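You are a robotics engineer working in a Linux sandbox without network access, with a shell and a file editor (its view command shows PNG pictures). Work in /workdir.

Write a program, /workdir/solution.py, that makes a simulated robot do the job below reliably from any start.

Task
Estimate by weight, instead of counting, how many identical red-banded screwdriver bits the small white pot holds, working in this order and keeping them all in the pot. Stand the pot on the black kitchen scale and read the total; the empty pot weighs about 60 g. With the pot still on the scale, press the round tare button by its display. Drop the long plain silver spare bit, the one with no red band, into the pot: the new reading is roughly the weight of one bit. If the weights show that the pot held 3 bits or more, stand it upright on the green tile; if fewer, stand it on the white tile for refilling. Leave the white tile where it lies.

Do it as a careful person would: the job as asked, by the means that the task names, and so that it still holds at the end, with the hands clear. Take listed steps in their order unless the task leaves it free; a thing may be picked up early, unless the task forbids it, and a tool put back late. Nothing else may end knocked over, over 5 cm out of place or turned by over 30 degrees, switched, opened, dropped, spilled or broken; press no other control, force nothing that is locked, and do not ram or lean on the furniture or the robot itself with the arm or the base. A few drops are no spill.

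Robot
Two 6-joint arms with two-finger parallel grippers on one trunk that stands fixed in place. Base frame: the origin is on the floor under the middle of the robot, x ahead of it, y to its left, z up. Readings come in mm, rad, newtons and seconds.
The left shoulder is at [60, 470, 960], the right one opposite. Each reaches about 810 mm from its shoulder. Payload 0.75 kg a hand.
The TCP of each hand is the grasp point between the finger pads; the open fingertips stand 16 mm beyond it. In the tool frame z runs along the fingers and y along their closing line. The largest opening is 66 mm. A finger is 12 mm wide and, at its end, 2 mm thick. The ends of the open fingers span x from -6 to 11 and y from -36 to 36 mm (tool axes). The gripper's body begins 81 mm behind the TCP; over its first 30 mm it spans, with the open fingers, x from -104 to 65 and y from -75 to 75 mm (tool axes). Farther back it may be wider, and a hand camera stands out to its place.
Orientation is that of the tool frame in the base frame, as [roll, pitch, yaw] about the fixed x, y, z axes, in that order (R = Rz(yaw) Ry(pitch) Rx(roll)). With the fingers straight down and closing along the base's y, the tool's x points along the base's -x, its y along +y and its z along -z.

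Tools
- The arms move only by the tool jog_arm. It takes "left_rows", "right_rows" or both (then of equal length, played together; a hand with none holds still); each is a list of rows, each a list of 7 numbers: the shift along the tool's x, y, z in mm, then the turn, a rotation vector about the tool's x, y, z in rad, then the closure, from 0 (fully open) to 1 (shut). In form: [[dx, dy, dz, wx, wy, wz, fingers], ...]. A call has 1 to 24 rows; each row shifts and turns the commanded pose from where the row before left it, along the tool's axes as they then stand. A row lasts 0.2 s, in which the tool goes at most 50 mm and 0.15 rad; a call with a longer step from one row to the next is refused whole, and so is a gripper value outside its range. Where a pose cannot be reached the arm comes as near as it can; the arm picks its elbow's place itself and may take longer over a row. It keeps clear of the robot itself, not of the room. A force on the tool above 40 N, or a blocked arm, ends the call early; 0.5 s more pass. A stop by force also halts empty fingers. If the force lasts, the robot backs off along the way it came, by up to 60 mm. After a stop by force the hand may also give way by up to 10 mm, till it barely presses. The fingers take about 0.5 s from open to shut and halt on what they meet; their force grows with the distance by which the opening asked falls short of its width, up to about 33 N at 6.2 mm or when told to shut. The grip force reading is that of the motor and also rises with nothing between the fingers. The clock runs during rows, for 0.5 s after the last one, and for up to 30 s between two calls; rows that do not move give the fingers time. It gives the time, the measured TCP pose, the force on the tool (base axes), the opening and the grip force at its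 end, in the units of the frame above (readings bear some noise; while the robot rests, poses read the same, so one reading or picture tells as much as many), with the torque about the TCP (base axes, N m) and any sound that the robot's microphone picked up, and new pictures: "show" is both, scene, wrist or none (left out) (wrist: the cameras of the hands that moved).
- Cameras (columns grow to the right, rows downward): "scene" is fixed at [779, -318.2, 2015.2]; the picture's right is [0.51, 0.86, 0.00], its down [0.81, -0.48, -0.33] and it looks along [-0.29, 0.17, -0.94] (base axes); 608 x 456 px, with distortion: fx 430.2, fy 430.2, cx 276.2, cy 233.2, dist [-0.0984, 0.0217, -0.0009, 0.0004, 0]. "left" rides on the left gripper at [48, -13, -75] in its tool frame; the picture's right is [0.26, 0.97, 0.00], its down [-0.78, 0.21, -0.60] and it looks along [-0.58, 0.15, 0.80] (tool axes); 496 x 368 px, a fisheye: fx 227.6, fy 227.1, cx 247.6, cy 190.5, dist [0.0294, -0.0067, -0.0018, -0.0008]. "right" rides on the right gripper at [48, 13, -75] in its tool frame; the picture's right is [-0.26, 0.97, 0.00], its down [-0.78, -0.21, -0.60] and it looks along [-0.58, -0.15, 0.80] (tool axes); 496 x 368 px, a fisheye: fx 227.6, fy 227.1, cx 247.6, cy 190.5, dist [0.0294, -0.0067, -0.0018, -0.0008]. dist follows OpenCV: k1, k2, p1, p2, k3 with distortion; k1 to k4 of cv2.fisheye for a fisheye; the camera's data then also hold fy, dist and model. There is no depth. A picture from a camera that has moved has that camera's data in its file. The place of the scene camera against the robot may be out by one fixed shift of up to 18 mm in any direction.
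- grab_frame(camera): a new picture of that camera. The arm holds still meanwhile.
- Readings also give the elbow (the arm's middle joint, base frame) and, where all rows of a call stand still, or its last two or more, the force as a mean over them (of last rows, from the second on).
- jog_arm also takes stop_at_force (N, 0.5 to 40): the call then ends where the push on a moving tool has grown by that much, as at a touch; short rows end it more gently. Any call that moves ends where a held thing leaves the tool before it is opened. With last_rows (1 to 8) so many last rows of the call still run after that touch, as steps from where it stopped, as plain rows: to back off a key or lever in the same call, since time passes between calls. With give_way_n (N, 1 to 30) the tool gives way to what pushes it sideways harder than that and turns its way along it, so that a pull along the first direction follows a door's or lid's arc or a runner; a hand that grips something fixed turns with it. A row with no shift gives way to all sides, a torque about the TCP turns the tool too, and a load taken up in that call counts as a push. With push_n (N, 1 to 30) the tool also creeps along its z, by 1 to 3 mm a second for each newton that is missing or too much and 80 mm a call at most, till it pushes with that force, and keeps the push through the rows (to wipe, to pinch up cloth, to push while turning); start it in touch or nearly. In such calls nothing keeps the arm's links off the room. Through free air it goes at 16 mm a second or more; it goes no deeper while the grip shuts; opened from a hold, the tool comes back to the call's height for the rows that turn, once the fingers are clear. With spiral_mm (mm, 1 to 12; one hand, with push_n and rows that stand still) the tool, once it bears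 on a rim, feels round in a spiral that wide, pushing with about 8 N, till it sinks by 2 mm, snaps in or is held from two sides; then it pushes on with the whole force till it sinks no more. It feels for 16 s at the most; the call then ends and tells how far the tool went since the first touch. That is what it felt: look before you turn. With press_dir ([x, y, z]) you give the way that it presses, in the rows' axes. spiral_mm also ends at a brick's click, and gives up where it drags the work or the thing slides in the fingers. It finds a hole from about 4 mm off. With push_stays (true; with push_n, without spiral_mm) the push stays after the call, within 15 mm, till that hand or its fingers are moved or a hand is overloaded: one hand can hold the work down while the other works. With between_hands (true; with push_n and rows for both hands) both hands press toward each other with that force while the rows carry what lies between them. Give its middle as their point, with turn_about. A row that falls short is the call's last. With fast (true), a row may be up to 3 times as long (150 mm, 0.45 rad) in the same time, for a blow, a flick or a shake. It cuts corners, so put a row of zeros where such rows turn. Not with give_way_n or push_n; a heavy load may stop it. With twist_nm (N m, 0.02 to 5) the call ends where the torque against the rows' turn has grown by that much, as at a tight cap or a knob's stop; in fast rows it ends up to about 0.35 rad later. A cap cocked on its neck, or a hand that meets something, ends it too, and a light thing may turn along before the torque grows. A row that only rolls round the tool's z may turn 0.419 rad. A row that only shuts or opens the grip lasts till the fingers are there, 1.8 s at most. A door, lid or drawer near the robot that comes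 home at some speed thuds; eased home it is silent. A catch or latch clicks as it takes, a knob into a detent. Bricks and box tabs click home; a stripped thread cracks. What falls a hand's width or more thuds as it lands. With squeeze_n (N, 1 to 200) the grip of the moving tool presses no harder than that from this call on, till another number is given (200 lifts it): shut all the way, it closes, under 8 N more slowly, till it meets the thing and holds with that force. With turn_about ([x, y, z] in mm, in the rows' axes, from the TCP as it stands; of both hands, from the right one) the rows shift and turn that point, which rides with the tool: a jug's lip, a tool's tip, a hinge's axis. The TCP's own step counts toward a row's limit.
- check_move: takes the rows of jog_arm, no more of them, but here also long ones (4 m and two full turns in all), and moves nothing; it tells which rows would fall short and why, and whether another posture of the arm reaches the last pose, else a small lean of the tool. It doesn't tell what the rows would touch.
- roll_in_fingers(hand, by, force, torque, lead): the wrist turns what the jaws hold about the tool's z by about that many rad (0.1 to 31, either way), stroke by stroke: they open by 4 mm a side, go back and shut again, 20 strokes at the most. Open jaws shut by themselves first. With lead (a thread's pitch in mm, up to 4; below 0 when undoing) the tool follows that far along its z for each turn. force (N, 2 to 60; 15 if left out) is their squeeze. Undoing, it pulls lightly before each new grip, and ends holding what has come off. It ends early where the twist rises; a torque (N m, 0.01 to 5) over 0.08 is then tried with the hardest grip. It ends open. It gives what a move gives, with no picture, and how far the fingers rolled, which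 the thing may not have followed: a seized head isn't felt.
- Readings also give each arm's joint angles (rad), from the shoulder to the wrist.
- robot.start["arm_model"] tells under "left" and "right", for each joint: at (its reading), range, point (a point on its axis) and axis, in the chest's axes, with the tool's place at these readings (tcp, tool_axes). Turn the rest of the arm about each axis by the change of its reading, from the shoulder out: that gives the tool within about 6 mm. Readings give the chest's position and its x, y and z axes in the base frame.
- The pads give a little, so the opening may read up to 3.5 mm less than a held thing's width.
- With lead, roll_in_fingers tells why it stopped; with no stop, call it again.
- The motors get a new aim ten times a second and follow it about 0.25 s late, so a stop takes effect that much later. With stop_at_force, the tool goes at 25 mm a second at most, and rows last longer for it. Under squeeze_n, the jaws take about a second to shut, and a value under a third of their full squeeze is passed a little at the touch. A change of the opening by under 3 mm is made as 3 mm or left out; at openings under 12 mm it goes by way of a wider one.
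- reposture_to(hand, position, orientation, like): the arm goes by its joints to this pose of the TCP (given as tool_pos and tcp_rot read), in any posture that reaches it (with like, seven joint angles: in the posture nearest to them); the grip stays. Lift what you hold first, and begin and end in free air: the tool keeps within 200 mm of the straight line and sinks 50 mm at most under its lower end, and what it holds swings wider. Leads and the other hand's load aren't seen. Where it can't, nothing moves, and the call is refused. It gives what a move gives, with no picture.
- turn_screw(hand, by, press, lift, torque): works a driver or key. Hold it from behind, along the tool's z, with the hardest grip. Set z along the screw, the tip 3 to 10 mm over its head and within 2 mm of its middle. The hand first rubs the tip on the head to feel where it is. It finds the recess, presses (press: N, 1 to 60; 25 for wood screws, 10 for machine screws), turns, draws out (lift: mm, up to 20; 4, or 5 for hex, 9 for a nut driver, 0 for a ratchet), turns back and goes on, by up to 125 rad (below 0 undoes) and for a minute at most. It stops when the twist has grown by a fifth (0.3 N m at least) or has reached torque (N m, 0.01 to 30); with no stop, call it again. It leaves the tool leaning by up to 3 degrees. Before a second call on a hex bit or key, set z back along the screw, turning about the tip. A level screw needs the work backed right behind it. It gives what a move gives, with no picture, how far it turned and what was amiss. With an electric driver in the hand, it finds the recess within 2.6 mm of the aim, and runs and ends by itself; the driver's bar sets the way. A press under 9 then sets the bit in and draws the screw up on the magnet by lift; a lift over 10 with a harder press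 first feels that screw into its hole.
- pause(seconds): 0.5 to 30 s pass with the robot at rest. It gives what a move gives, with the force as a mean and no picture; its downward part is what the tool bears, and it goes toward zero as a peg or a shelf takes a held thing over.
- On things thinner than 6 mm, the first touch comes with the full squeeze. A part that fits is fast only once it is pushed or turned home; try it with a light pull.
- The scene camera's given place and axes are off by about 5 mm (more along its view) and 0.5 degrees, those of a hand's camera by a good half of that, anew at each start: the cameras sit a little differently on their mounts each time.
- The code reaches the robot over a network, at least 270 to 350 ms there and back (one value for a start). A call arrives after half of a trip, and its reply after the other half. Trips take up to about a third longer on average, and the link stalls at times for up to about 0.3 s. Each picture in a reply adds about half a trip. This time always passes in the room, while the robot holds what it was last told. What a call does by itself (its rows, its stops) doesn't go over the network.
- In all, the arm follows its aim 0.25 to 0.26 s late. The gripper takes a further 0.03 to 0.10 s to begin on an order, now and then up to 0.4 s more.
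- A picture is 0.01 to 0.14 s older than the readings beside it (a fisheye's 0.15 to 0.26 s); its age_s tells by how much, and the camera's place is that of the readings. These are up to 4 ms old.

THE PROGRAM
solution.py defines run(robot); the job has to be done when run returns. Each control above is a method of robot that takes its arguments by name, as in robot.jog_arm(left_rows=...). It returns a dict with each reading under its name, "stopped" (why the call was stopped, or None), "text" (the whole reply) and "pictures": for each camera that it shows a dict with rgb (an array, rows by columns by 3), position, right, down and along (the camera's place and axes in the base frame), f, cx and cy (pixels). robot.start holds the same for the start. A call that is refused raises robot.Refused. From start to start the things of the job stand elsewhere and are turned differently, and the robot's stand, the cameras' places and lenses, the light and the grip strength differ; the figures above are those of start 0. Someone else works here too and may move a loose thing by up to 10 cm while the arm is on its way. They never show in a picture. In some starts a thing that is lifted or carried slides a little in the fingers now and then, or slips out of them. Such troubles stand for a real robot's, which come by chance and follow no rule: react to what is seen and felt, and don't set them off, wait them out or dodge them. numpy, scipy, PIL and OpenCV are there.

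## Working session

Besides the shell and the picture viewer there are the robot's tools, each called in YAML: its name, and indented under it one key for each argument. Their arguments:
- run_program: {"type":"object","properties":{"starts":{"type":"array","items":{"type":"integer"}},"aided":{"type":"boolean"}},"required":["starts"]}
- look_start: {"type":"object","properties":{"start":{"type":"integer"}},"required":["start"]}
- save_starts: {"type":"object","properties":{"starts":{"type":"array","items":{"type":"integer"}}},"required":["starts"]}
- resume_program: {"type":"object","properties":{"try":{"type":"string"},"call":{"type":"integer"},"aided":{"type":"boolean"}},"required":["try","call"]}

Start 0 reads:
clock: 0.0
left_tool_pos: [265.5, 117.2, 1096.5]
left_tcp_rot: [3.131, -0.005, 3.14]
left_contact_force: [-0.7, 0.0, -0.5]
left_torque: [-0.01, -0.02, 0.01]
left_width: 66.1
left_grasp_force: 0.1
left_joint angles: [1.044, 0.19, 0.0, 1.203, 0.0, 1.761, 1.04]
left_elbow: [118.2, 370.1, 1243.2]
right_tool_pos: [352.5, -689.2, 1085.0]
right_tcp_rot: [3.123, -0.03, -3.142]
right_contact_force: [-0.5, 0.0, -0.4]
right_torque: [-0.04, -0.08, 0.0]
right_width: 66.1
right_grasp_force: 0.1
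right_joint angles: [-0.642, 0.049, 0.0, 1.429, -0.003, 1.7, -0.642]
right_elbow: [119.0, -513.8, 1256.9]
chest position: [0.2, -0.0, 960.2]
chest axes: [[1.0, 0.0, 0.0], [0.0, 1.0, 0.0], [0.0, 0.0, 1.0]]
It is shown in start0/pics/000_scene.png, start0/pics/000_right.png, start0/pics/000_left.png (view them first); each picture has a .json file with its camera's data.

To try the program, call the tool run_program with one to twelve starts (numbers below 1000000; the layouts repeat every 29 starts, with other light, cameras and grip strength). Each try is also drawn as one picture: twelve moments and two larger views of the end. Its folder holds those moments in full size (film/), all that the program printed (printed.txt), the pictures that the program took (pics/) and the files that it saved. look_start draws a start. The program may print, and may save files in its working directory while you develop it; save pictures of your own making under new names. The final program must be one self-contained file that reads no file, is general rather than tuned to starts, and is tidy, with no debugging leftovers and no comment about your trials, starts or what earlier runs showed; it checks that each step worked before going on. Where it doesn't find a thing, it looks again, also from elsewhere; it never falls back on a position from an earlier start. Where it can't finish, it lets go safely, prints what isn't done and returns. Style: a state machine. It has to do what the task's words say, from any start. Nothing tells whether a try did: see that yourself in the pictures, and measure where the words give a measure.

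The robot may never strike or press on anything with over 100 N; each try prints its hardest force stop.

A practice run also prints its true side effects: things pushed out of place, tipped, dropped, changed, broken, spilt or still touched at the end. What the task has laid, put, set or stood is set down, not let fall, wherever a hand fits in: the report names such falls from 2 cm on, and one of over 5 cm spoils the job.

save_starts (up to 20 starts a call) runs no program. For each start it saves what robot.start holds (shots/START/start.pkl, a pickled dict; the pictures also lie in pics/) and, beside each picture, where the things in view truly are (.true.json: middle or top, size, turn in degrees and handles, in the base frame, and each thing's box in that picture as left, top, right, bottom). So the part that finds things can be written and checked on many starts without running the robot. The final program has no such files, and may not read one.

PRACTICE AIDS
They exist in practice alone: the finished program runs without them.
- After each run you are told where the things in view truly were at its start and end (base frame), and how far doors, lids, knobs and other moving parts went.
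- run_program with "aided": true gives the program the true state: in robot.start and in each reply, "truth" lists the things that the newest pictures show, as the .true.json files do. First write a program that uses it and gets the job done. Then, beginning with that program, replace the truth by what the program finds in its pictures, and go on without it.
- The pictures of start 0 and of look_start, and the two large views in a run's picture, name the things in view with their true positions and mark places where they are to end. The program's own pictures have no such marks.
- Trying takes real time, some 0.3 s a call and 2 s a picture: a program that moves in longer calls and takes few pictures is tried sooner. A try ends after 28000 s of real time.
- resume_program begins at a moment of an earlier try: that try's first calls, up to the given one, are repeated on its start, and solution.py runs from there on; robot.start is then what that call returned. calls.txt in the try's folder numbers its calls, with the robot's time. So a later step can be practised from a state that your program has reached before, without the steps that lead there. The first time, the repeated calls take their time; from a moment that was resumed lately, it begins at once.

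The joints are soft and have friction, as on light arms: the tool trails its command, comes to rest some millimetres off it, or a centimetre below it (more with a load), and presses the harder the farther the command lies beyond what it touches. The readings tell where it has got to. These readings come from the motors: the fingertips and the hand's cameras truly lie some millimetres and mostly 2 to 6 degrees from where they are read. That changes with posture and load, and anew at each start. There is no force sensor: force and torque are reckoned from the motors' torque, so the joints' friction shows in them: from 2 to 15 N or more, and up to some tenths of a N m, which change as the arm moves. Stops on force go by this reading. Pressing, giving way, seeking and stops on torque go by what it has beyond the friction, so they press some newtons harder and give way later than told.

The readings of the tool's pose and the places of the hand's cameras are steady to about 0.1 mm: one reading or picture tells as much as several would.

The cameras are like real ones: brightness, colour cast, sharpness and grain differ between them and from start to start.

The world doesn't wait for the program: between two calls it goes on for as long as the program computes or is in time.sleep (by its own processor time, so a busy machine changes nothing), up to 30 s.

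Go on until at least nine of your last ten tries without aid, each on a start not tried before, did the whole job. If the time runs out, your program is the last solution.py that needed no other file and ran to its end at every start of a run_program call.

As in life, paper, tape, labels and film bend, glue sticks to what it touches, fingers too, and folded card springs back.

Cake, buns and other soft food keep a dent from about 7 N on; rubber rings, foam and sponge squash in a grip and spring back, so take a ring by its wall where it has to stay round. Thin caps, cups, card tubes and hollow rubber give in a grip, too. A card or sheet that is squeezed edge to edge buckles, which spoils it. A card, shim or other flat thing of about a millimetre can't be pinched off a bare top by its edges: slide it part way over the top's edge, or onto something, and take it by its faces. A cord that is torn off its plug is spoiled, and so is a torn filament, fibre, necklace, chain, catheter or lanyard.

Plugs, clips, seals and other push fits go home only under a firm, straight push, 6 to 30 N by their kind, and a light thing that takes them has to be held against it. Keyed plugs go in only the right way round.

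```bash
cd /workdir; ls -laR . | head -50; cat start0/pics/*.json; nproc; python3 -c "import cv2, numpy, scipy; print(cv2.__version__, numpy.__version__, scipy.__version__)"; python3 --version
```

```text
.:
total 16
drwxr-xr-x  4 agent agent 4096 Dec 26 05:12 .
drwxr-xr-x 22 root  root  4096 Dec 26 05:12 ..
drwxr-xr-x  2 agent agent 4096 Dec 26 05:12 pics
drwxr-xr-x  3 agent agent 4096 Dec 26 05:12 start0

./pics:
total 8
drwxr-xr-x 2 agent agent 4096 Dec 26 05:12 .
drwxr-xr-x 4 agent agent 4096 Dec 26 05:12 ..

./start0:
total 12
drwxr-xr-x 3 agent agent 4096 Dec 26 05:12 .
drwxr-xr-x 4 agent agent 4096 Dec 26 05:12 ..
drwxr-xr-x 2 agent agent 4096 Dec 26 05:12 pics

./start0/pics:
total 996
drwxr-xr-x 2 agent agent   4096 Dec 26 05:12 .
drwxr-xr-x 3 agent agent   4096 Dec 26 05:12 ..
-rw-r--r-- 1 agent agent    272 Jan  1  1970 000_left.json
-rw-r--r-- 1 agent agent 282585 Jan  1  1970 000_left.png
-rw-r--r-- 1 agent agent    276 Jan  1  1970 000_right.json
-rw-r--r-- 1 agent agent 287145 Jan  1  1970 000_right.png
-rw-r--r-- 1 agent agent    274 Jan  1  1970 000_scene.json
-rw-r--r-- 1 agent agent 422492 Jan  1  1970 000_scene.png
{"position": [218.1, 103.4, 1172.1], "right": [-0.255, 0.9668, 0.0118], "down": [0.7793, 0.1982, 0.5946], "along": [0.5725, 0.1609, -0.804], "f": 227.6, "cx": 247.6, "cy": 190.5, "fy": 227.1, "dist": [0.0294, -0.0067, -0.0018, -0.0008], "model": "fisheye", "age_s": 0.242}{"position": [306.2, -677.3, 1160.8], "right": [0.2562, 0.9665, 0.0107], "down": [0.7931, -0.2167, 0.5693], "along": [0.5526, -0.1373, -0.8221], "f": 227.6, "cx": 247.6, "cy": 190.5, "fy": 227.1, "dist": [0.0294, -0.0067, -0.0018, -0.0008], "model": "fisheye", "age_s": 0.231}{"position": [779.0, -318.2, 2015.2], "right": [0.5057, 0.8627, 0.0], "down": [0.8138, -0.477, -0.3319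], "along": [-0.2863, 0.1678, -0.9433], "f": 430.2, "cx": 276.2, "cy": 233.2, "fy": 430.2, "dist": [-0.0984, 0.0217, -0.0009, 0.0004, 0], "model": "radial", "age_s": 0.094}2
4.12.0 2.3.5 1.16.1
Python 3.13.15
```

View /workdir/start0/pics/000_scene.png

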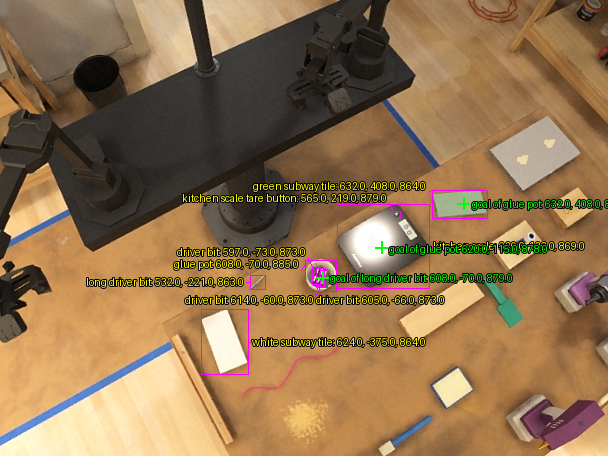

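View /workdir/start0/pics/000_right.png

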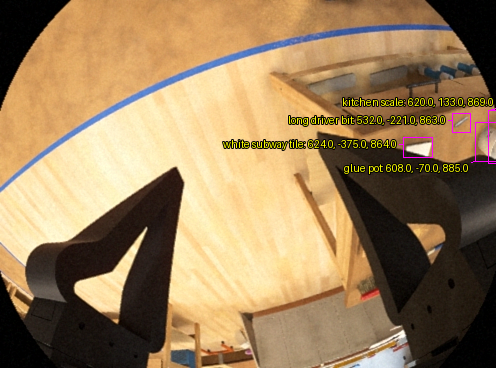

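View /workdir/start0/pics/000_left.png

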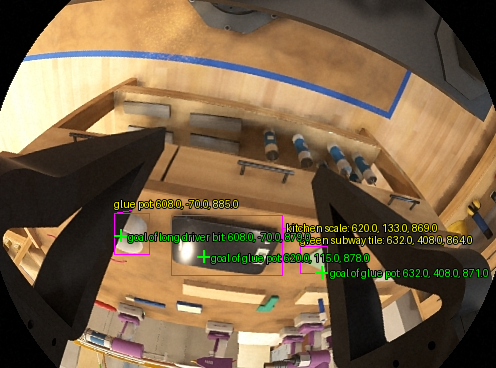

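save_starts:
  starts: [0,1,2,3,4,5,6,7,8,9,10,11,12,13,14,15,16,17,18,19]

```text
shots/0: start.pkl, pics/000_scene.true.json, pics/000_right.true.json, pics/000_left.true.json
shots/1: start.pkl, pics/000_scene.true.json, pics/000_right.true.json, pics/000_left.true.json
shots/2: start.pkl, pics/000_scene.true.json, pics/000_right.true.json, pics/000_left.true.json
shots/3: start.pkl, pics/000_scene.true.json, pics/000_right.true.json, pics/000_left.true.json
shots/4: start.pkl, pics/000_scene.true.json, pics/000_right.true.json, pics/000_left.true.json
shots/5: start.pkl, pics/000_scene.true.json, pics/000_right.true.json, pics/000_left.true.json
shots/6: start.pkl, pics/000_scene.true.json, pics/000_right.true.json, pics/000_left.true.json
shots/7: start.pkl, pics/000_scene.true.json, pics/000_right.true.json, pics/000_left.true.json
shots/8: start.pkl, pics/000_scene.true.json, pics/000_right.true.json, pics/000_left.true.json
shots/9: start.pkl, pics/000_scene.true.json, pics/000_right.true.json, pics/000_left.true.json
shots/10: start.pkl, pics/000_scene.true.json, pics/000_right.true.json, pics/000_left.true.json
shots/11: start.pkl, pics/000_scene.true.json, pics/000_right.true.json, pics/000_left.true.json
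shots/12: start.pkl, pics/000_scene.true.json, pics/000_right.true.json, pics/000_left.true.json
shots/13: start.pkl, pics/000_scene.true.json, pics/000_right.true.json, pics/000_left.true.json
shots/14: start.pkl, pics/000_scene.true.json, pics/000_right.true.json, pics/000_left.true.json
shots/15: start.pkl, pics/000_scene.true.json, pics/000_right.true.json, pics/000_left.true.json
shots/16: start.pkl, pics/000_scene.true.json, pics/000_right.true.json, pics/000_left.true.json
shots/17: start.pkl, pics/000_scene.true.json, pics/000_right.true.json, pics/000_left.true.json
shots/18: start.pkl, pics/000_scene.true.json, pics/000_right.true.json, pics/000_left.true.json
shots/19: start.pkl, pics/000_scene.true.json, pics/000_right.true.json, pics/000_left.true.json
```

```bash
cd /workdir; ls shots shots/0 shots/0/pics; cat shots/0/pics/000_scene.true.json; python3 -c "
import pickle
d=pickle.load(open('shots/0/start.pkl','rb'))
for k,v in d.items():
    if k=='pictures':
        for c,p in v.items():
            print(c,{kk:(vv.shape if hasattr(vv,'shape') and kk=='rgb' else vv) for kk,vv in p.items()})
    else: print(k,repr(v))
"
```

```text
shots:
0
1
10
11
12
13
14
15
16
17
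18
19
2
3
4
5
6
7
8
9

shots/0:
pics
start.pkl

shots/0/pics:
000_left.json
000_left.png
000_left.true.json
000_right.json
000_right.png
000_right.true.json
000_scene.json
000_scene.png
000_scene.true.json
{"time_s": 0.0, "things": [{"name": "glue pot", "centre": [608.0, -70.0, 885.0], "size": [80.0, 78.0, 50.0], "yaw": -51.0, "tilt": 0, "foot_top_z": [860.0, 910.0], "box": [305, 260, 336, 291]}, {"name": "kitchen scale pan", "top": [620.0, 115.0, 878.0], "size": [146.0, 140.0], "yaw": 180.0}, {"name": "kitchen scale tare button", "centre": [565.0, 219.0, 879.0], "handles": [[565.0, 219.0, 881.0]], "moves": "slides", "axis": [0.0, 0.0, -1.0], "now": -0.0, "shut_open": [0.0, 2.0], "box": [393, 211, 400, 217]}, {"name": "long driver bit", "centre": [532.0, -221.0, 863.0], "size": [50.0, 7.0, 6.0], "yaw": 104.0, "tilt": 1, "foot_top_z": [859.0, 866.0], "box": [250, 275, 265, 289]}, {"name": "green subway tile", "centre": [632.0, 408.0, 864.0], "size": [150.0, 74.0, 8.0], "yaw": 65.0, "tilt": 0, "foot_top_z": [860.0, 868.0], "box": [432, 190, 487, 218]}, {"name": "white subway tile", "centre": [624.0, -375.0, 864.0], "size": [150.0, 74.0, 8.0], "yaw": -8.0, "tilt": 0, "foot_top_z": [860.0, 868.0], "box": [201, 309, 248, 374]}, {"name": "kitchen scale", "centre": [620.0, 133.0, 869.0], "size": [170.0, 220.0, 18.0], "yaw": 180.0, "tilt": 0, "foot_top_z": [860.0, 878.0], "box": [337, 204, 429, 288]}, {"name": "driver bit", "centre": [597.0, -73.0, 873.0], "size": [41.0, 7.0, 6.0], "yaw": -51.0, "tilt": 0, "foot_top_z": [870.0, 876.0], "box": [312, 267, 320, 284]}, {"name": "driver bit", "centre": [605.0, -66.0, 873.0], "size": [41.0, 7.0, 6.0], "yaw": -51.0, "tilt": 0, "foot_top_z": [870.0, 876.0], "box": [316, 268, 324, 286]}, {"name": "driver bit", "centre": [614.0, -60.0, 873.0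], "size": [41.0, 7.0, 6.0], "yaw": -51.0, "tilt": 0, "foot_top_z": [870.0, 876.0], "box": [320, 270, 327, 287]}]}stopped None
text 'clock: 0.0\nleft_tool_pos: [265.5, 117.2, 1096.5]\nleft_tcp_rot: [3.131, -0.005, 3.14]\nleft_contact_force: [-0.7, 0.0, -0.5]\nleft_torque: [-0.01, -0.02, 0.01]\nleft_width: 66.1\nleft_grasp_force: 0.1\nleft_joint angles: [1.044, 0.19, 0.0, 1.203, 0.0, 1.761, 1.04]\nleft_elbow: [118.2, 370.1, 1243.2]\nright_tool_pos: [352.5, -689.2, 1085.0]\nright_tcp_rot: [3.123, -0.03, -3.142]\nright_contact_force: [-0.5, 0.0, -0.4]\nright_torque: [-0.04, -0.08, 0.0]\nright_width: 66.1\nright_grasp_force: 0.1\nright_joint angles: [-0.642, 0.049, 0.0, 1.429, -0.003, 1.7, -0.642]\nright_elbow: [119.0, -513.8, 1256.9]\nchest position: [0.2, -0.0, 960.2]\nchest axes: [[1.0, 0.0, 0.0], [0.0, 1.0, 0.0], [0.0, 0.0, 1.0]]'
clock 0.0
left_tool_pos [265.5, 117.2, 1096.5]
left_tcp_rot [3.131, -0.005, 3.14]
left_contact_force [-0.7, 0.0, -0.5]
left_torque [-0.01, -0.02, 0.01]
left_width 66.1
left_grasp_force 0.1
left_joint angles [1.044, 0.19, 0.0, 1.203, 0.0, 1.761, 1.04]
left_elbow [118.2, 370.1, 1243.2]
right_tool_pos [352.5, -689.2, 1085.0]
right_tcp_rot [3.123, -0.03, -3.142]
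right_contact_force [-0.5, 0.0, -0.4]
right_torque [-0.04, -0.08, 0.0]
right_width 66.1
right_grasp_force 0.1
right_joint angles [-0.642, 0.049, 0.0, 1.429, -0.003, 1.7, -0.642]
right_elbow [119.0, -513.8, 1256.9]
chest position [0.2, -0.0, 960.2]
chest axes [[1.0, 0.0, 0.0], [0.0, 1.0, 0.0], [0.0, 0.0, 1.0]]
scene {'position': array([ 779. , -318.2, 2015.2]), 'right': array([0.5057, 0.8627, 0.    ]), 'down': array([ 0.8138, -0.477 , -0.3319]), 'along': array([-0.2863,  0.1678, -0.9433]), 'f': 430.2, 'cx': 276.2, 'cy': 233.2, 'fy': 430.2, 'dist': array([-0.0984,  0.0217, -0.0009,  0.0004,  0.    ]), 'model': 'radial', 'age_s': 0.094, 'rgb': (456, 608, 3)}
right {'position': array([ 306.2, -677.3, 1160.8]), 'right': array([0.2562, 0.9665, 0.0107]), 'down': array([ 0.7931, -0.2167,  0.5693]), 'along': array([ 0.5526, -0.1373, -0.8221]), 'f': 227.6, 'cx': 247.6, 'cy': 190.5, 'fy': 227.1, 'dist': array([ 0.0294, -0.0067, -0.0018, -0.0008]), 'model': 'fisheye', 'age_s': 0.231, 'rgb': (368, 496, 3)}
left {'position': array([ 218.1,  103.4, 1172.1]), 'right': array([-0.255 ,  0.9668,  0.0118]), 'down': array([0.7793, 0.1982, 0.5946]), 'along': array([ 0.5725,  0.1609, -0.804 ]), 'f': 227.6, 'cx': 247.6, 'cy': 190.5, 'fy': 227.1, 'dist': array([ 0.0294, -0.0067, -0.0018, -0.0008]), 'model': 'fisheye', 'age_s': 0.242, 'rgb': (368, 496, 3)}
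arm_model {'left': {'at': [1.04353, 0.19059, 0.0, 1.20218, 0.00035, 1.76121, 1.04074], 'range': [[-3.05433, 3.05433], [-1.81514, 1.22173], [0.0, 0.0], [0.03491, 3.10669], [-3.05433, 3.05433], [-1.8326, 2.19911], [-3.05433, 3.05433]], 'point': [[60.0, 470.0, -48.0], [60.0, 470.0, 0.0], [60.0, 470.0, 0.0], [118.0, 370.3, 283.3], [217.1, 200.2, 318.7], [266.6, 115.2, 336.4], [265.9, 116.3, 231.6]], 'axis': [[0.0, 0.0, -1.0], [0.8642, 0.5031, 0.0], [0.0, 0.0, 0.0], [0.8642, 0.5031, 0.0], [-0.4952, 0.8506, -0.177], [0.8642, 0.5031, -0.0003], [0.0066, -0.0107, 0.9999]], 'slides': [False, False, False, False, False, False, False], 'tcp': [265.3, 117.3, 136.6], 'tool_axes': [[-1.0, 0.0021, 0.0058], [0.0021, 0.9999, 0.0107], [-0.0058, 0.0107, -0.9999]]}, 'right': {'at': [-0.64176, 0.04817, 0.0, 1.42925, -0.00332, 1.70047, -0.64193], 'range': [[-3.05433, 3.05433], [-1.81514, 1.22173], [0.0, 0.0], [0.03491, 3.10669], [-3.05433, 3.05433], [-1.8326, 2.19911], [-3.05433, 3.05433]], 'point': [[60.0, -470.0, -48.1], [60.0, -470.0, 0.0], [60.0, -470.0, 0.0], [119.2, -514.3, 296.8], [278.7, -633.5, 315.4], [358.5, -693.1, 324.7], [355.3, -691.1, 220.1]], 'axis': [[0.0, 0.0, 1.0], [0.5986, 0.8011, 0.0], [0.0, 0.0, 0.0], [0.5986, 0.8011, 0.0], [0.7976, -0.596, 0.0932], [0.5988, 0.8009, -0.0032], [-0.031, 0.0191, -0.9993]], 'slides': [False, False, False, False, False, False, False], 'tcp': [352.4, -689.2, 125.1], 'tool_axes': [[-0.9995, 0.0006, 0.0302], [0.0012, 0.9998, 0.0191], [-0.0302, 0.0191, -0.9994]]}}
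```

save_starts:
  starts: [20,21,22,23,24,25,26,27,28,29,30,31,32,33,34,35,36,37,38,39]

```text
shots/20: start.pkl, pics/000_scene.true.json, pics/000_right.true.json, pics/000_left.true.json
shots/21: start.pkl, pics/000_scene.true.json, pics/000_right.true.json, pics/000_left.true.json
shots/22: start.pkl, pics/000_scene.true.json, pics/000_right.true.json, pics/000_left.true.json
shots/23: start.pkl, pics/000_scene.true.json, pics/000_right.true.json, pics/000_left.true.json
shots/24: start.pkl, pics/000_scene.true.json, pics/000_right.true.json, pics/000_left.true.json
shots/25: start.pkl, pics/000_scene.true.json, pics/000_right.true.json, pics/000_left.true.json
shots/26: start.pkl, pics/000_scene.true.json, pics/000_right.true.json, pics/000_left.true.json
shots/27: start.pkl, pics/000_scene.true.json, pics/000_right.true.json, pics/000_left.true.json
shots/28: start.pkl, pics/000_scene.true.json, pics/000_right.true.json, pics/000_left.true.json
shots/29: start.pkl, pics/000_scene.true.json, pics/000_right.true.json, pics/000_left.true.json
shots/30: start.pkl, pics/000_scene.true.json, pics/000_right.true.json, pics/000_left.true.json
shots/31: start.pkl, pics/000_scene.true.json, pics/000_right.true.json, pics/000_left.true.json
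shots/32: start.pkl, pics/000_scene.true.json, pics/000_right.true.json, pics/000_left.true.json
shots/33: start.pkl, pics/000_scene.true.json, pics/000_right.true.json, pics/000_left.true.json
shots/34: start.pkl, pics/000_scene.true.json, pics/000_right.true.json, pics/000_left.true.json
shots/35: start.pkl, pics/000_scene.true.json, pics/000_right.true.json, pics/000_left.true.json
shots/36: start.pkl, pics/000_scene.true.json, pics/000_right.true.json, pics/000_left.true.json
shots/37: start.pkl, pics/000_scene.true.json, pics/000_right.true.json, pics/000_left.true.json
shots/38: start.pkl, pics/000_scene.true.json, pics/000_right.true.json, pics/000_left.true.json
shots/39: start.pkl, pics/000_scene.true.json, pics/000_right.true.json, pics/000_left.true.json
```

```bash
cd /workdir; cat > tab.py <<'E'
import json,pickle,sys
for s in range(40):
    d=pickle.load(open(f'shots/{s}/start.pkl','rb'))
    T=json.load(open(f'shots/{s}/pics/000_scene.true.json'))['things']
    o=[]
    nb=0
    for t in T:
        n=t['name']
        if n=='driver bit': nb+=1; continue
        if 'pan' in n: continue
        c=t.get('centre')
        o.append(f"{n.replace('kitchen scale tare button','btn').replace('kitchen ','').replace(' subway tile','').replace('long driver ','').replace('glue ','')}:{c[0]:.0f},{c[1]:.0f},{c[2]:.0f}"+(f" y{t['yaw']:.0f}" if 'yaw' in t else ''))
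    print(s,nb,' | '.join(o))
    print('     L',d['left_tool_pos'],'R',d['right_tool_pos'],'cam',d['pictures']['scene']['position'],d['pictures']['scene']['f'],d['chest position'], [ (t['name'][:5],t['size']) for t in T if t['name'] in('glue pot','kitchen scale','green subway tile')] if s<4 else '')
E
python3 tab.py
python3 - <<'E'
from PIL import Image
for k in range(0,36,9):
    M=Image.new('RGB',(608*3,456*3))
    for i in range(9):
        M.paste(Image.open(f'/workdir/shots/{k+i}/pics/000_scene.png'),((i%3)*608,(i//3)*456))
    M.save(f'/tmp/m{k}.png')
E
```

```text
0 3 pot:608,-70,885 y-51 | btn:565,219,879 | bit:532,-221,863 y104 | green:632,408,864 y65 | white:624,-375,864 y-8 | scale:620,133,869 y180
     L [265.5, 117.2, 1096.5] R [352.5, -689.2, 1085.0] cam [ 779.  -318.2 2015.2] 430.2 [0.2, -0.0, 960.2] [('glue ', [80.0, 78.0, 50.0]), ('green', [150.0, 74.0, 8.0]), ('kitch', [170.0, 220.0, 18.0])]
1 3 pot:607,-244,885 y74 | btn:565,50,879 | bit:547,-345,863 y-147 | green:638,149,864 y-164 | white:630,-460,864 y-8 | scale:620,-36,869 y180
     L [281.9, 70.2, 1095.9] R [281.7, -215.9, 1138.4] cam [ 606.  -321.1 1885.2] 415.2 [0.1, -0.3, 960.1] [('glue ', [80.0, 78.0, 50.0]), ('green', [150.0, 74.0, 8.0]), ('kitch', [170.0, 220.0, 18.0])]
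2 5 pot:656,-337,885 y8 | btn:565,-46,879 | bit:558,-380,863 y-61 | green:703,246,864 y76 | white:597,-466,864 y1 | scale:620,-132,869 y180
     L [288.0, 38.8, 1095.6] R [327.8, -310.1, 1098.0] cam [ 386.5   28.4 1917.6] 573.4 [0.1, 0.1, 960.1] [('glue ', [80.0, 78.0, 50.0]), ('green', [150.0, 74.0, 8.0]), ('kitch', [170.0, 220.0, 18.0])]
3 0 pot:702,-208,885 y-45 | btn:565,63,879 | bit:643,-292,863 y156 | green:613,195,864 y-138 | white:574,-504,864 y30 | scale:620,-23,869 y-180
     L [283.6, 63.7, 1116.5] R [295.7, -195.2, 1097.4] cam [ 610.4  161.2 1878. ] 551.2 [-0.2, 0.1, 959.9] [('glue ', [80.0, 78.0, 50.0]), ('green', [150.0, 74.0, 8.0]), ('kitch', [170.0, 220.0, 18.0])]
4 0 pot:680,-285,885 y116 | btn:565,26,879 | bit:562,-340,863 y-17 | green:621,177,864 y178 | white:670,-580,864 y13 | scale:620,-60,869 y180
     L [285.4, 50.9, 1095.2] R [270.6, -768.5, 1084.2] cam [ 749.8 -531.8 1955.6] 431.3 [0.0, 0.0, 960.2] 
5 0 pot:634,-276,885 y-6 | btn:565,-11,879 | bit:557,-318,863 y133 | green:674,282,864 y-113 | white:646,-465,864 y-117 | scale:620,-97,869 y-180
     L [286.0, 51.3, 1096.1] R [218.4, -686.2, 1112.5] cam [ 602.5 -153.7 2051.1] 461.3 [-0.0, -0.0, 960.0] 
6 0 pot:692,-239,885 y-101 | btn:565,21,879 | bit:534,-274,863 y-76 | green:681,160,864 y75 | white:601,-433,864 y91 | scale:620,-65,869 y-180
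     L [286.3, 48.3, 1095.6] R [278.9, -757.0, 1095.4] cam [ 685.7 -534.5 1962.5] 464.3 [-0.1, 0.0, 960.1] 
7 3 pot:567,-33,885 y179 | btn:565,218,879 | bit:536,-185,863 y-143 | green:622,335,864 y95 | white:686,-412,864 y71 | scale:620,132,869 y180
     L [304.6, 181.2, 1096.7] R [355.6, -684.5, 1087.7] cam [ 696.  -438.6 1977.7] 431.8 [0.0, 0.2, 960.0] 
8 3 pot:568,-218,885 y166 | btn:565,44,879 | bit:512,-308,863 y121 | green:563,342,864 y-23 | white:578,-403,864 y-15 | scale:620,-42,869 y-180
     L [281.4, 71.0, 1095.8] R [306.3, -178.2, 1096.3] cam [ 406.5 -388.2 1882.9] 428.6 [0.1, 0.0, 959.9] 
9 0 pot:681,-244,885 y2 | btn:565,6,879 | bit:522,-278,863 y26 | green:665,279,864 y59 | white:621,-547,864 y156 | scale:620,-80,869 y180
     L [281.3, 72.0, 1096.2] R [286.3, -756.8, 1083.3] cam [ 802.  -471.9 1985.3] 427.4 [-0.1, 0.3, 960.0] 
10 0 pot:680,-300,885 y-20 | btn:599,6,879 | bit:560,-368,863 y-4 | green:624,177,864 y3 | white:569,-503,864 y113
     L [285.9, 52.9, 1095.9] R [261.4, -767.7, 1093.5] cam [ 754.7 -315.1 1989.5] 449.8 [0.2, 0.0, 959.9] 
11 0 pot:633,-319,885 y55 | btn:565,-33,879 | bit:521,-347,863 y24 | green:642,162,864 y-176 | white:597,-476,864 y85 | scale:620,-119,869 y-180
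     L [288.9, 27.7, 1095.4] R [252.3, -780.6, 1084.5] cam [ 772.2 -117.7 1965.6] 463.4 [-0.1, 0.0, 960.0] 
12 0 pot:689,-262,885 y-107 | btn:565,11,879 | bit:523,-393,863 y-161 | green:655,327,864 y-22 | white:656,-419,864 y24 | scale:620,-75,869 y180
     L [282.1, 67.2, 1095.9] R [221.9, -684.5, 1124.3] cam [ 616.5 -527.1 1984. ] 429.2 [0.0, 0.0, 960.1] 
13 0 pot:662,-247,885 y133 | btn:565,20,879 | bit:525,-304,863 y80 | green:637,301,864 y-123 | white:564,-497,864 y90 | scale:620,-66,869 y180
     L [284.0, 59.8, 1095.8] R [226.8, -681.0, 1125.4] cam [ 676.2 -282.5 2028.3] 421.0 [-0.0, -0.0, 960.0] 
14 0 pot:600,-240,885 y-90 | btn:565,16,879 | bit:521,-313,863 y160 | green:575,271,864 y-132 | white:698,-397,864 y-106 | scale:620,-70,869 y180
     L [285.6, 52.1, 1095.4] R [282.4, -759.9, 1084.5] cam [ 551.2 -599.4 1986.8] 462.2 [-0.0, 0.0, 960.1] 
15 3 pot:621,-247,885 y174 | btn:565,7,879 | bit:509,-289,863 y83 | green:568,145,864 y95 | white:619,-398,864 y124 | scale:620,-79,869 y180
     L [287.9, 38.7, 1095.1] R [328.6, -259.3, 1098.0] cam [ 442.5  -48.  1902.1] 443.2 [0.1, -0.0, 959.8] 
16 0 pot:610,-269,885 y-31 | btn:565,26,879 | bit:521,-410,863 y-81 | green:674,300,864 y-49 | white:678,-424,864 y54 | scale:620,-60,869 y-180
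     L [285.7, 50.8, 1095.4] R [275.3, -765.2, 1082.8] cam [ 296.8  148.8 2005.9] 545.5 [-0.2, 0.3, 960.0] 
17 3 pot:656,-268,885 y-52 | btn:565,19,879 | bit:523,-419,863 y137 | green:608,210,864 y151 | white:602,-608,864 y-179 | scale:620,-67,869 y180
     L [288.3, 36.4, 1095.4] R [327.1, -260.5, 1120.8] cam [ 628.8 -413.9 1949. ] 375.0 [0.0, 0.1, 960.1] 
18 3 pot:695,-235,885 y65 | btn:565,37,879 | bit:507,-321,863 y-78 | green:629,195,864 y120 | white:657,-491,864 y95 | scale:620,-49,869 y180
     L [274.8, 93.0, 1095.9] R [358.8, -265.8, 1097.7] cam [ 403.  -364.2 1926.4] 509.4 [-0.1, -0.2, 960.1] 
19 3 pot:580,-207,885 y149 | btn:565,56,879 | bit:556,-362,863 y151 | green:665,163,864 y-16 | white:607,-559,864 y148 | scale:620,-30,869 y180
     L [274.5, 95.5, 1096.5] R [305.0, -181.0, 1133.8] cam [ 602.3 -315.  1942.5] 381.8 [-0.2, 0.0, 960.0] 
20 0 pot:635,-289,885 y-147 | btn:565,24,879 | bit:536,-330,863 y69 | green:539,170,864 y-84 | white:627,-443,864 y-157 | scale:620,-62,869 y180
     L [287.1, 39.5, 1095.0] R [266.5, -771.4, 1086.8] cam [ 809.9  -55.6 1943.2] 501.4 [-0.1, -0.0, 960.1] 
21 0 pot:605,-217,885 y-177 | btn:565,57,879 | bit:575,-331,863 y-115 | green:658,184,864 y176 | white:614,-469,864 y-7 | scale:620,-29,869 y-180
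     L [275.5, 91.4, 1096.6] R [286.1, -757.4, 1083.8] cam [ 620.2 -423.5 1987.6] 454.6 [0.0, 0.0, 960.1] 
22 0 pot:617,-355,885 y36 | btn:565,-34,879 | bit:516,-395,863 y-102 | green:657,188,864 y-178 | white:654,-510,864 y119
     L [396.7, 470.0, 1094.0] R [242.1, -781.2, 1093.9] cam [ 590.1 -206.6 2126.5] 488.8 [-0.0, -0.1, 960.1] 
23 0 pot:653,-329,885 y-17 | btn:565,-56,879 | bit:568,-426,863 y23 | green:589,204,864 y-52 | white:723,-604,864 y-89
     L [397.2, 469.3, 1125.7] R [196.0, -701.7, 1123.2] cam [ 522.8 -539.7 2035.4] 372.7 [-0.1, 0.1, 960.1] 
24 3 pot:619,-381,885 y-90 | btn:565,-100,879 | bit:538,-460,863 y-123 | green:611,193,864 y-169 | white:670,-530,864 y-33 | scale:620,-186,869 y180
     L [300.1, 469.7, 1158.1] R [315.6, -274.6, 1164.4] cam [ 764.9 -174.4 2035.2] 439.2 [0.0, -0.0, 960.0] 
25 0 pot:658,-293,885 y-123 | btn:565,30,879 | bit:540,-340,863 y-78 | green:602,209,864 y-174 | white:611,-599,864 y-111 | scale:620,-56,869 y180
     L [283.8, 61.7, 1095.5] R [268.3, -763.3, 1093.4] cam [ 660.8 -309.7 2015.2] 431.4 [-0.1, -0.1, 959.8] 
26 0 pot:725,-239,885 y76 | btn:565,23,879 | bit:593,-293,863 y-134 | green:685,153,864 y-1 | white:562,-403,864 y-178 | scale:620,-63,869 y180
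     L [283.5, 62.5, 1095.3] R [288.9, -204.0, 1117.5] cam [ 558.1 -377.5 1799.2] 438.1 [0.0, -0.0, 959.9] 
27 3 pot:646,-300,885 y-76 | btn:565,-42,879 | bit:521,-320,863 y-24 | green:536,248,864 y95 | white:596,-530,864 y-30 | scale:620,-128,869 y180
     L [283.5, 62.9, 1095.5] R [333.1, -253.3, 1096.8] cam [ 725.6   74.  1936.8] 490.7 [-0.1, 0.2, 959.9] 
28 3 pot:694,-270,885 y-29 | btn:565,30,879 | bit:574,-315,863 y-86 | green:621,153,864 y21 | white:613,-421,864 y9 | scale:620,-56,869 y-180
     L [281.6, 69.7, 1095.5] R [342.2, -240.5, 1097.1] cam [ 720.1 -285.2 1842.2] 425.3 [-0.1, 0.0, 960.0] 
29 0 pot:608,-70,885 y-51 | btn:565,219,879 | bit:532,-221,863 y104 | green:632,408,864 y65 | white:624,-375,864 y-8 | scale:620,133,869 y180
     L [296.4, 194.7, 1097.4] R [352.3, -689.2, 1085.3] cam [ 758.5 -250.8 2035. ] 423.7 [-0.1, 0.0, 960.0] 
30 0 pot:607,-244,885 y74 | btn:565,50,879 | bit:547,-345,863 y-147 | green:638,149,864 y-164 | white:630,-460,864 y-8 | scale:620,-36,869 y180
     L [286.9, 43.9, 1095.7] R [274.5, -761.9, 1093.8] cam [ 831.8 -154.8 1930.3] 468.4 [-0.0, -0.1, 959.9] 
31 3 pot:656,-337,885 y8 | btn:565,-46,879 | bit:558,-380,863 y-61 | green:703,246,864 y76 | white:597,-466,864 y1 | scale:620,-132,869 y-180
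     L [287.7, 40.9, 1095.2] R [306.9, -284.6, 1098.0] cam [ 711.3  214.8 1861.8] 448.5 [0.0, -0.0, 960.1] 
32 0 pot:702,-208,885 y-45 | btn:565,63,879 | bit:643,-292,863 y156 | green:613,195,864 y-138 | white:574,-504,864 y30 | scale:620,-23,869 y-180
     L [282.0, 70.3, 1096.4] R [294.3, -750.5, 1085.6] cam [ 581.2  -98.5 2012.7] 565.2 [0.1, 0.1, 960.1] 
33 0 pot:680,-285,885 y116 | btn:565,26,879 | bit:562,-340,863 y-17 | green:621,177,864 y178 | white:670,-580,864 y13 | scale:620,-60,869 y180
     L [288.1, 32.2, 1094.8] R [270.6, -768.5, 1084.1] cam [ 363.1 -309.1 2010.5] 546.7 [-0.2, -0.1, 959.9] 
34 3 pot:634,-276,885 y-6 | btn:565,-11,879 | bit:557,-318,863 y133 | green:674,282,864 y-113 | white:646,-465,864 y-117 | scale:620,-97,869 y180
     L [282.0, 70.8, 1096.3] R [306.4, -177.5, 1142.4] cam [ 388.3 -265.7 1967. ] 500.4 [-0.2, 0.0, 960.0] 
35 0 pot:692,-239,885 y-101 | btn:565,21,879 | bit:534,-274,863 y-76 | green:681,160,864 y75 | white:601,-433,864 y91 | scale:620,-65,869 y180
     L [283.6, 60.4, 1096.0] R [280.2, -758.8, 1091.3] cam [ 680.7 -586.3 1947.3] 483.3 [0.0, -0.1, 959.9] 
36 3 pot:567,-33,885 y179 | btn:565,218,879 | bit:536,-185,863 y-143 | green:622,335,864 y95 | white:686,-412,864 y71 | scale:620,132,869 y180
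     L [310.2, 171.9, 1096.3] R [276.3, -88.8, 1121.4] cam [ 767.4   85.  1957.4] 539.7 [0.2, 0.0, 960.1] 
37 0 pot:568,-218,885 y166 | btn:565,44,879 | green:563,342,864 y-23 | white:578,-403,864 y-15 | scale:620,-42,869 y180
     L [286.0, 51.1, 1095.3] R [295.3, -749.4, 1085.2] cam [ 416.2  180.  2005.4] 343.4 [0.0, 0.1, 960.0] 
38 0 pot:681,-244,885 y2 | btn:565,6,879 | bit:522,-278,863 y26 | green:665,279,864 y59 | white:621,-547,864 y156 | scale:620,-80,869 y180
     L [280.9, 73.3, 1096.0] R [286.5, -757.0, 1083.2] cam [ 423.3 -454.8 2031.6] 460.1 [0.1, 0.2, 959.9] 
39 0 pot:680,-300,885 y-20 | btn:599,6,879 | bit:560,-368,863 y-4 | green:624,177,864 y3 | white:569,-503,864 y113
     L [282.8, 65.5, 1096.1] R [263.4, -770.6, 1090.7] cam [ 656.1 -237.2 2012.5] 419.8 [0.0, 0.1, 960.1] 
```

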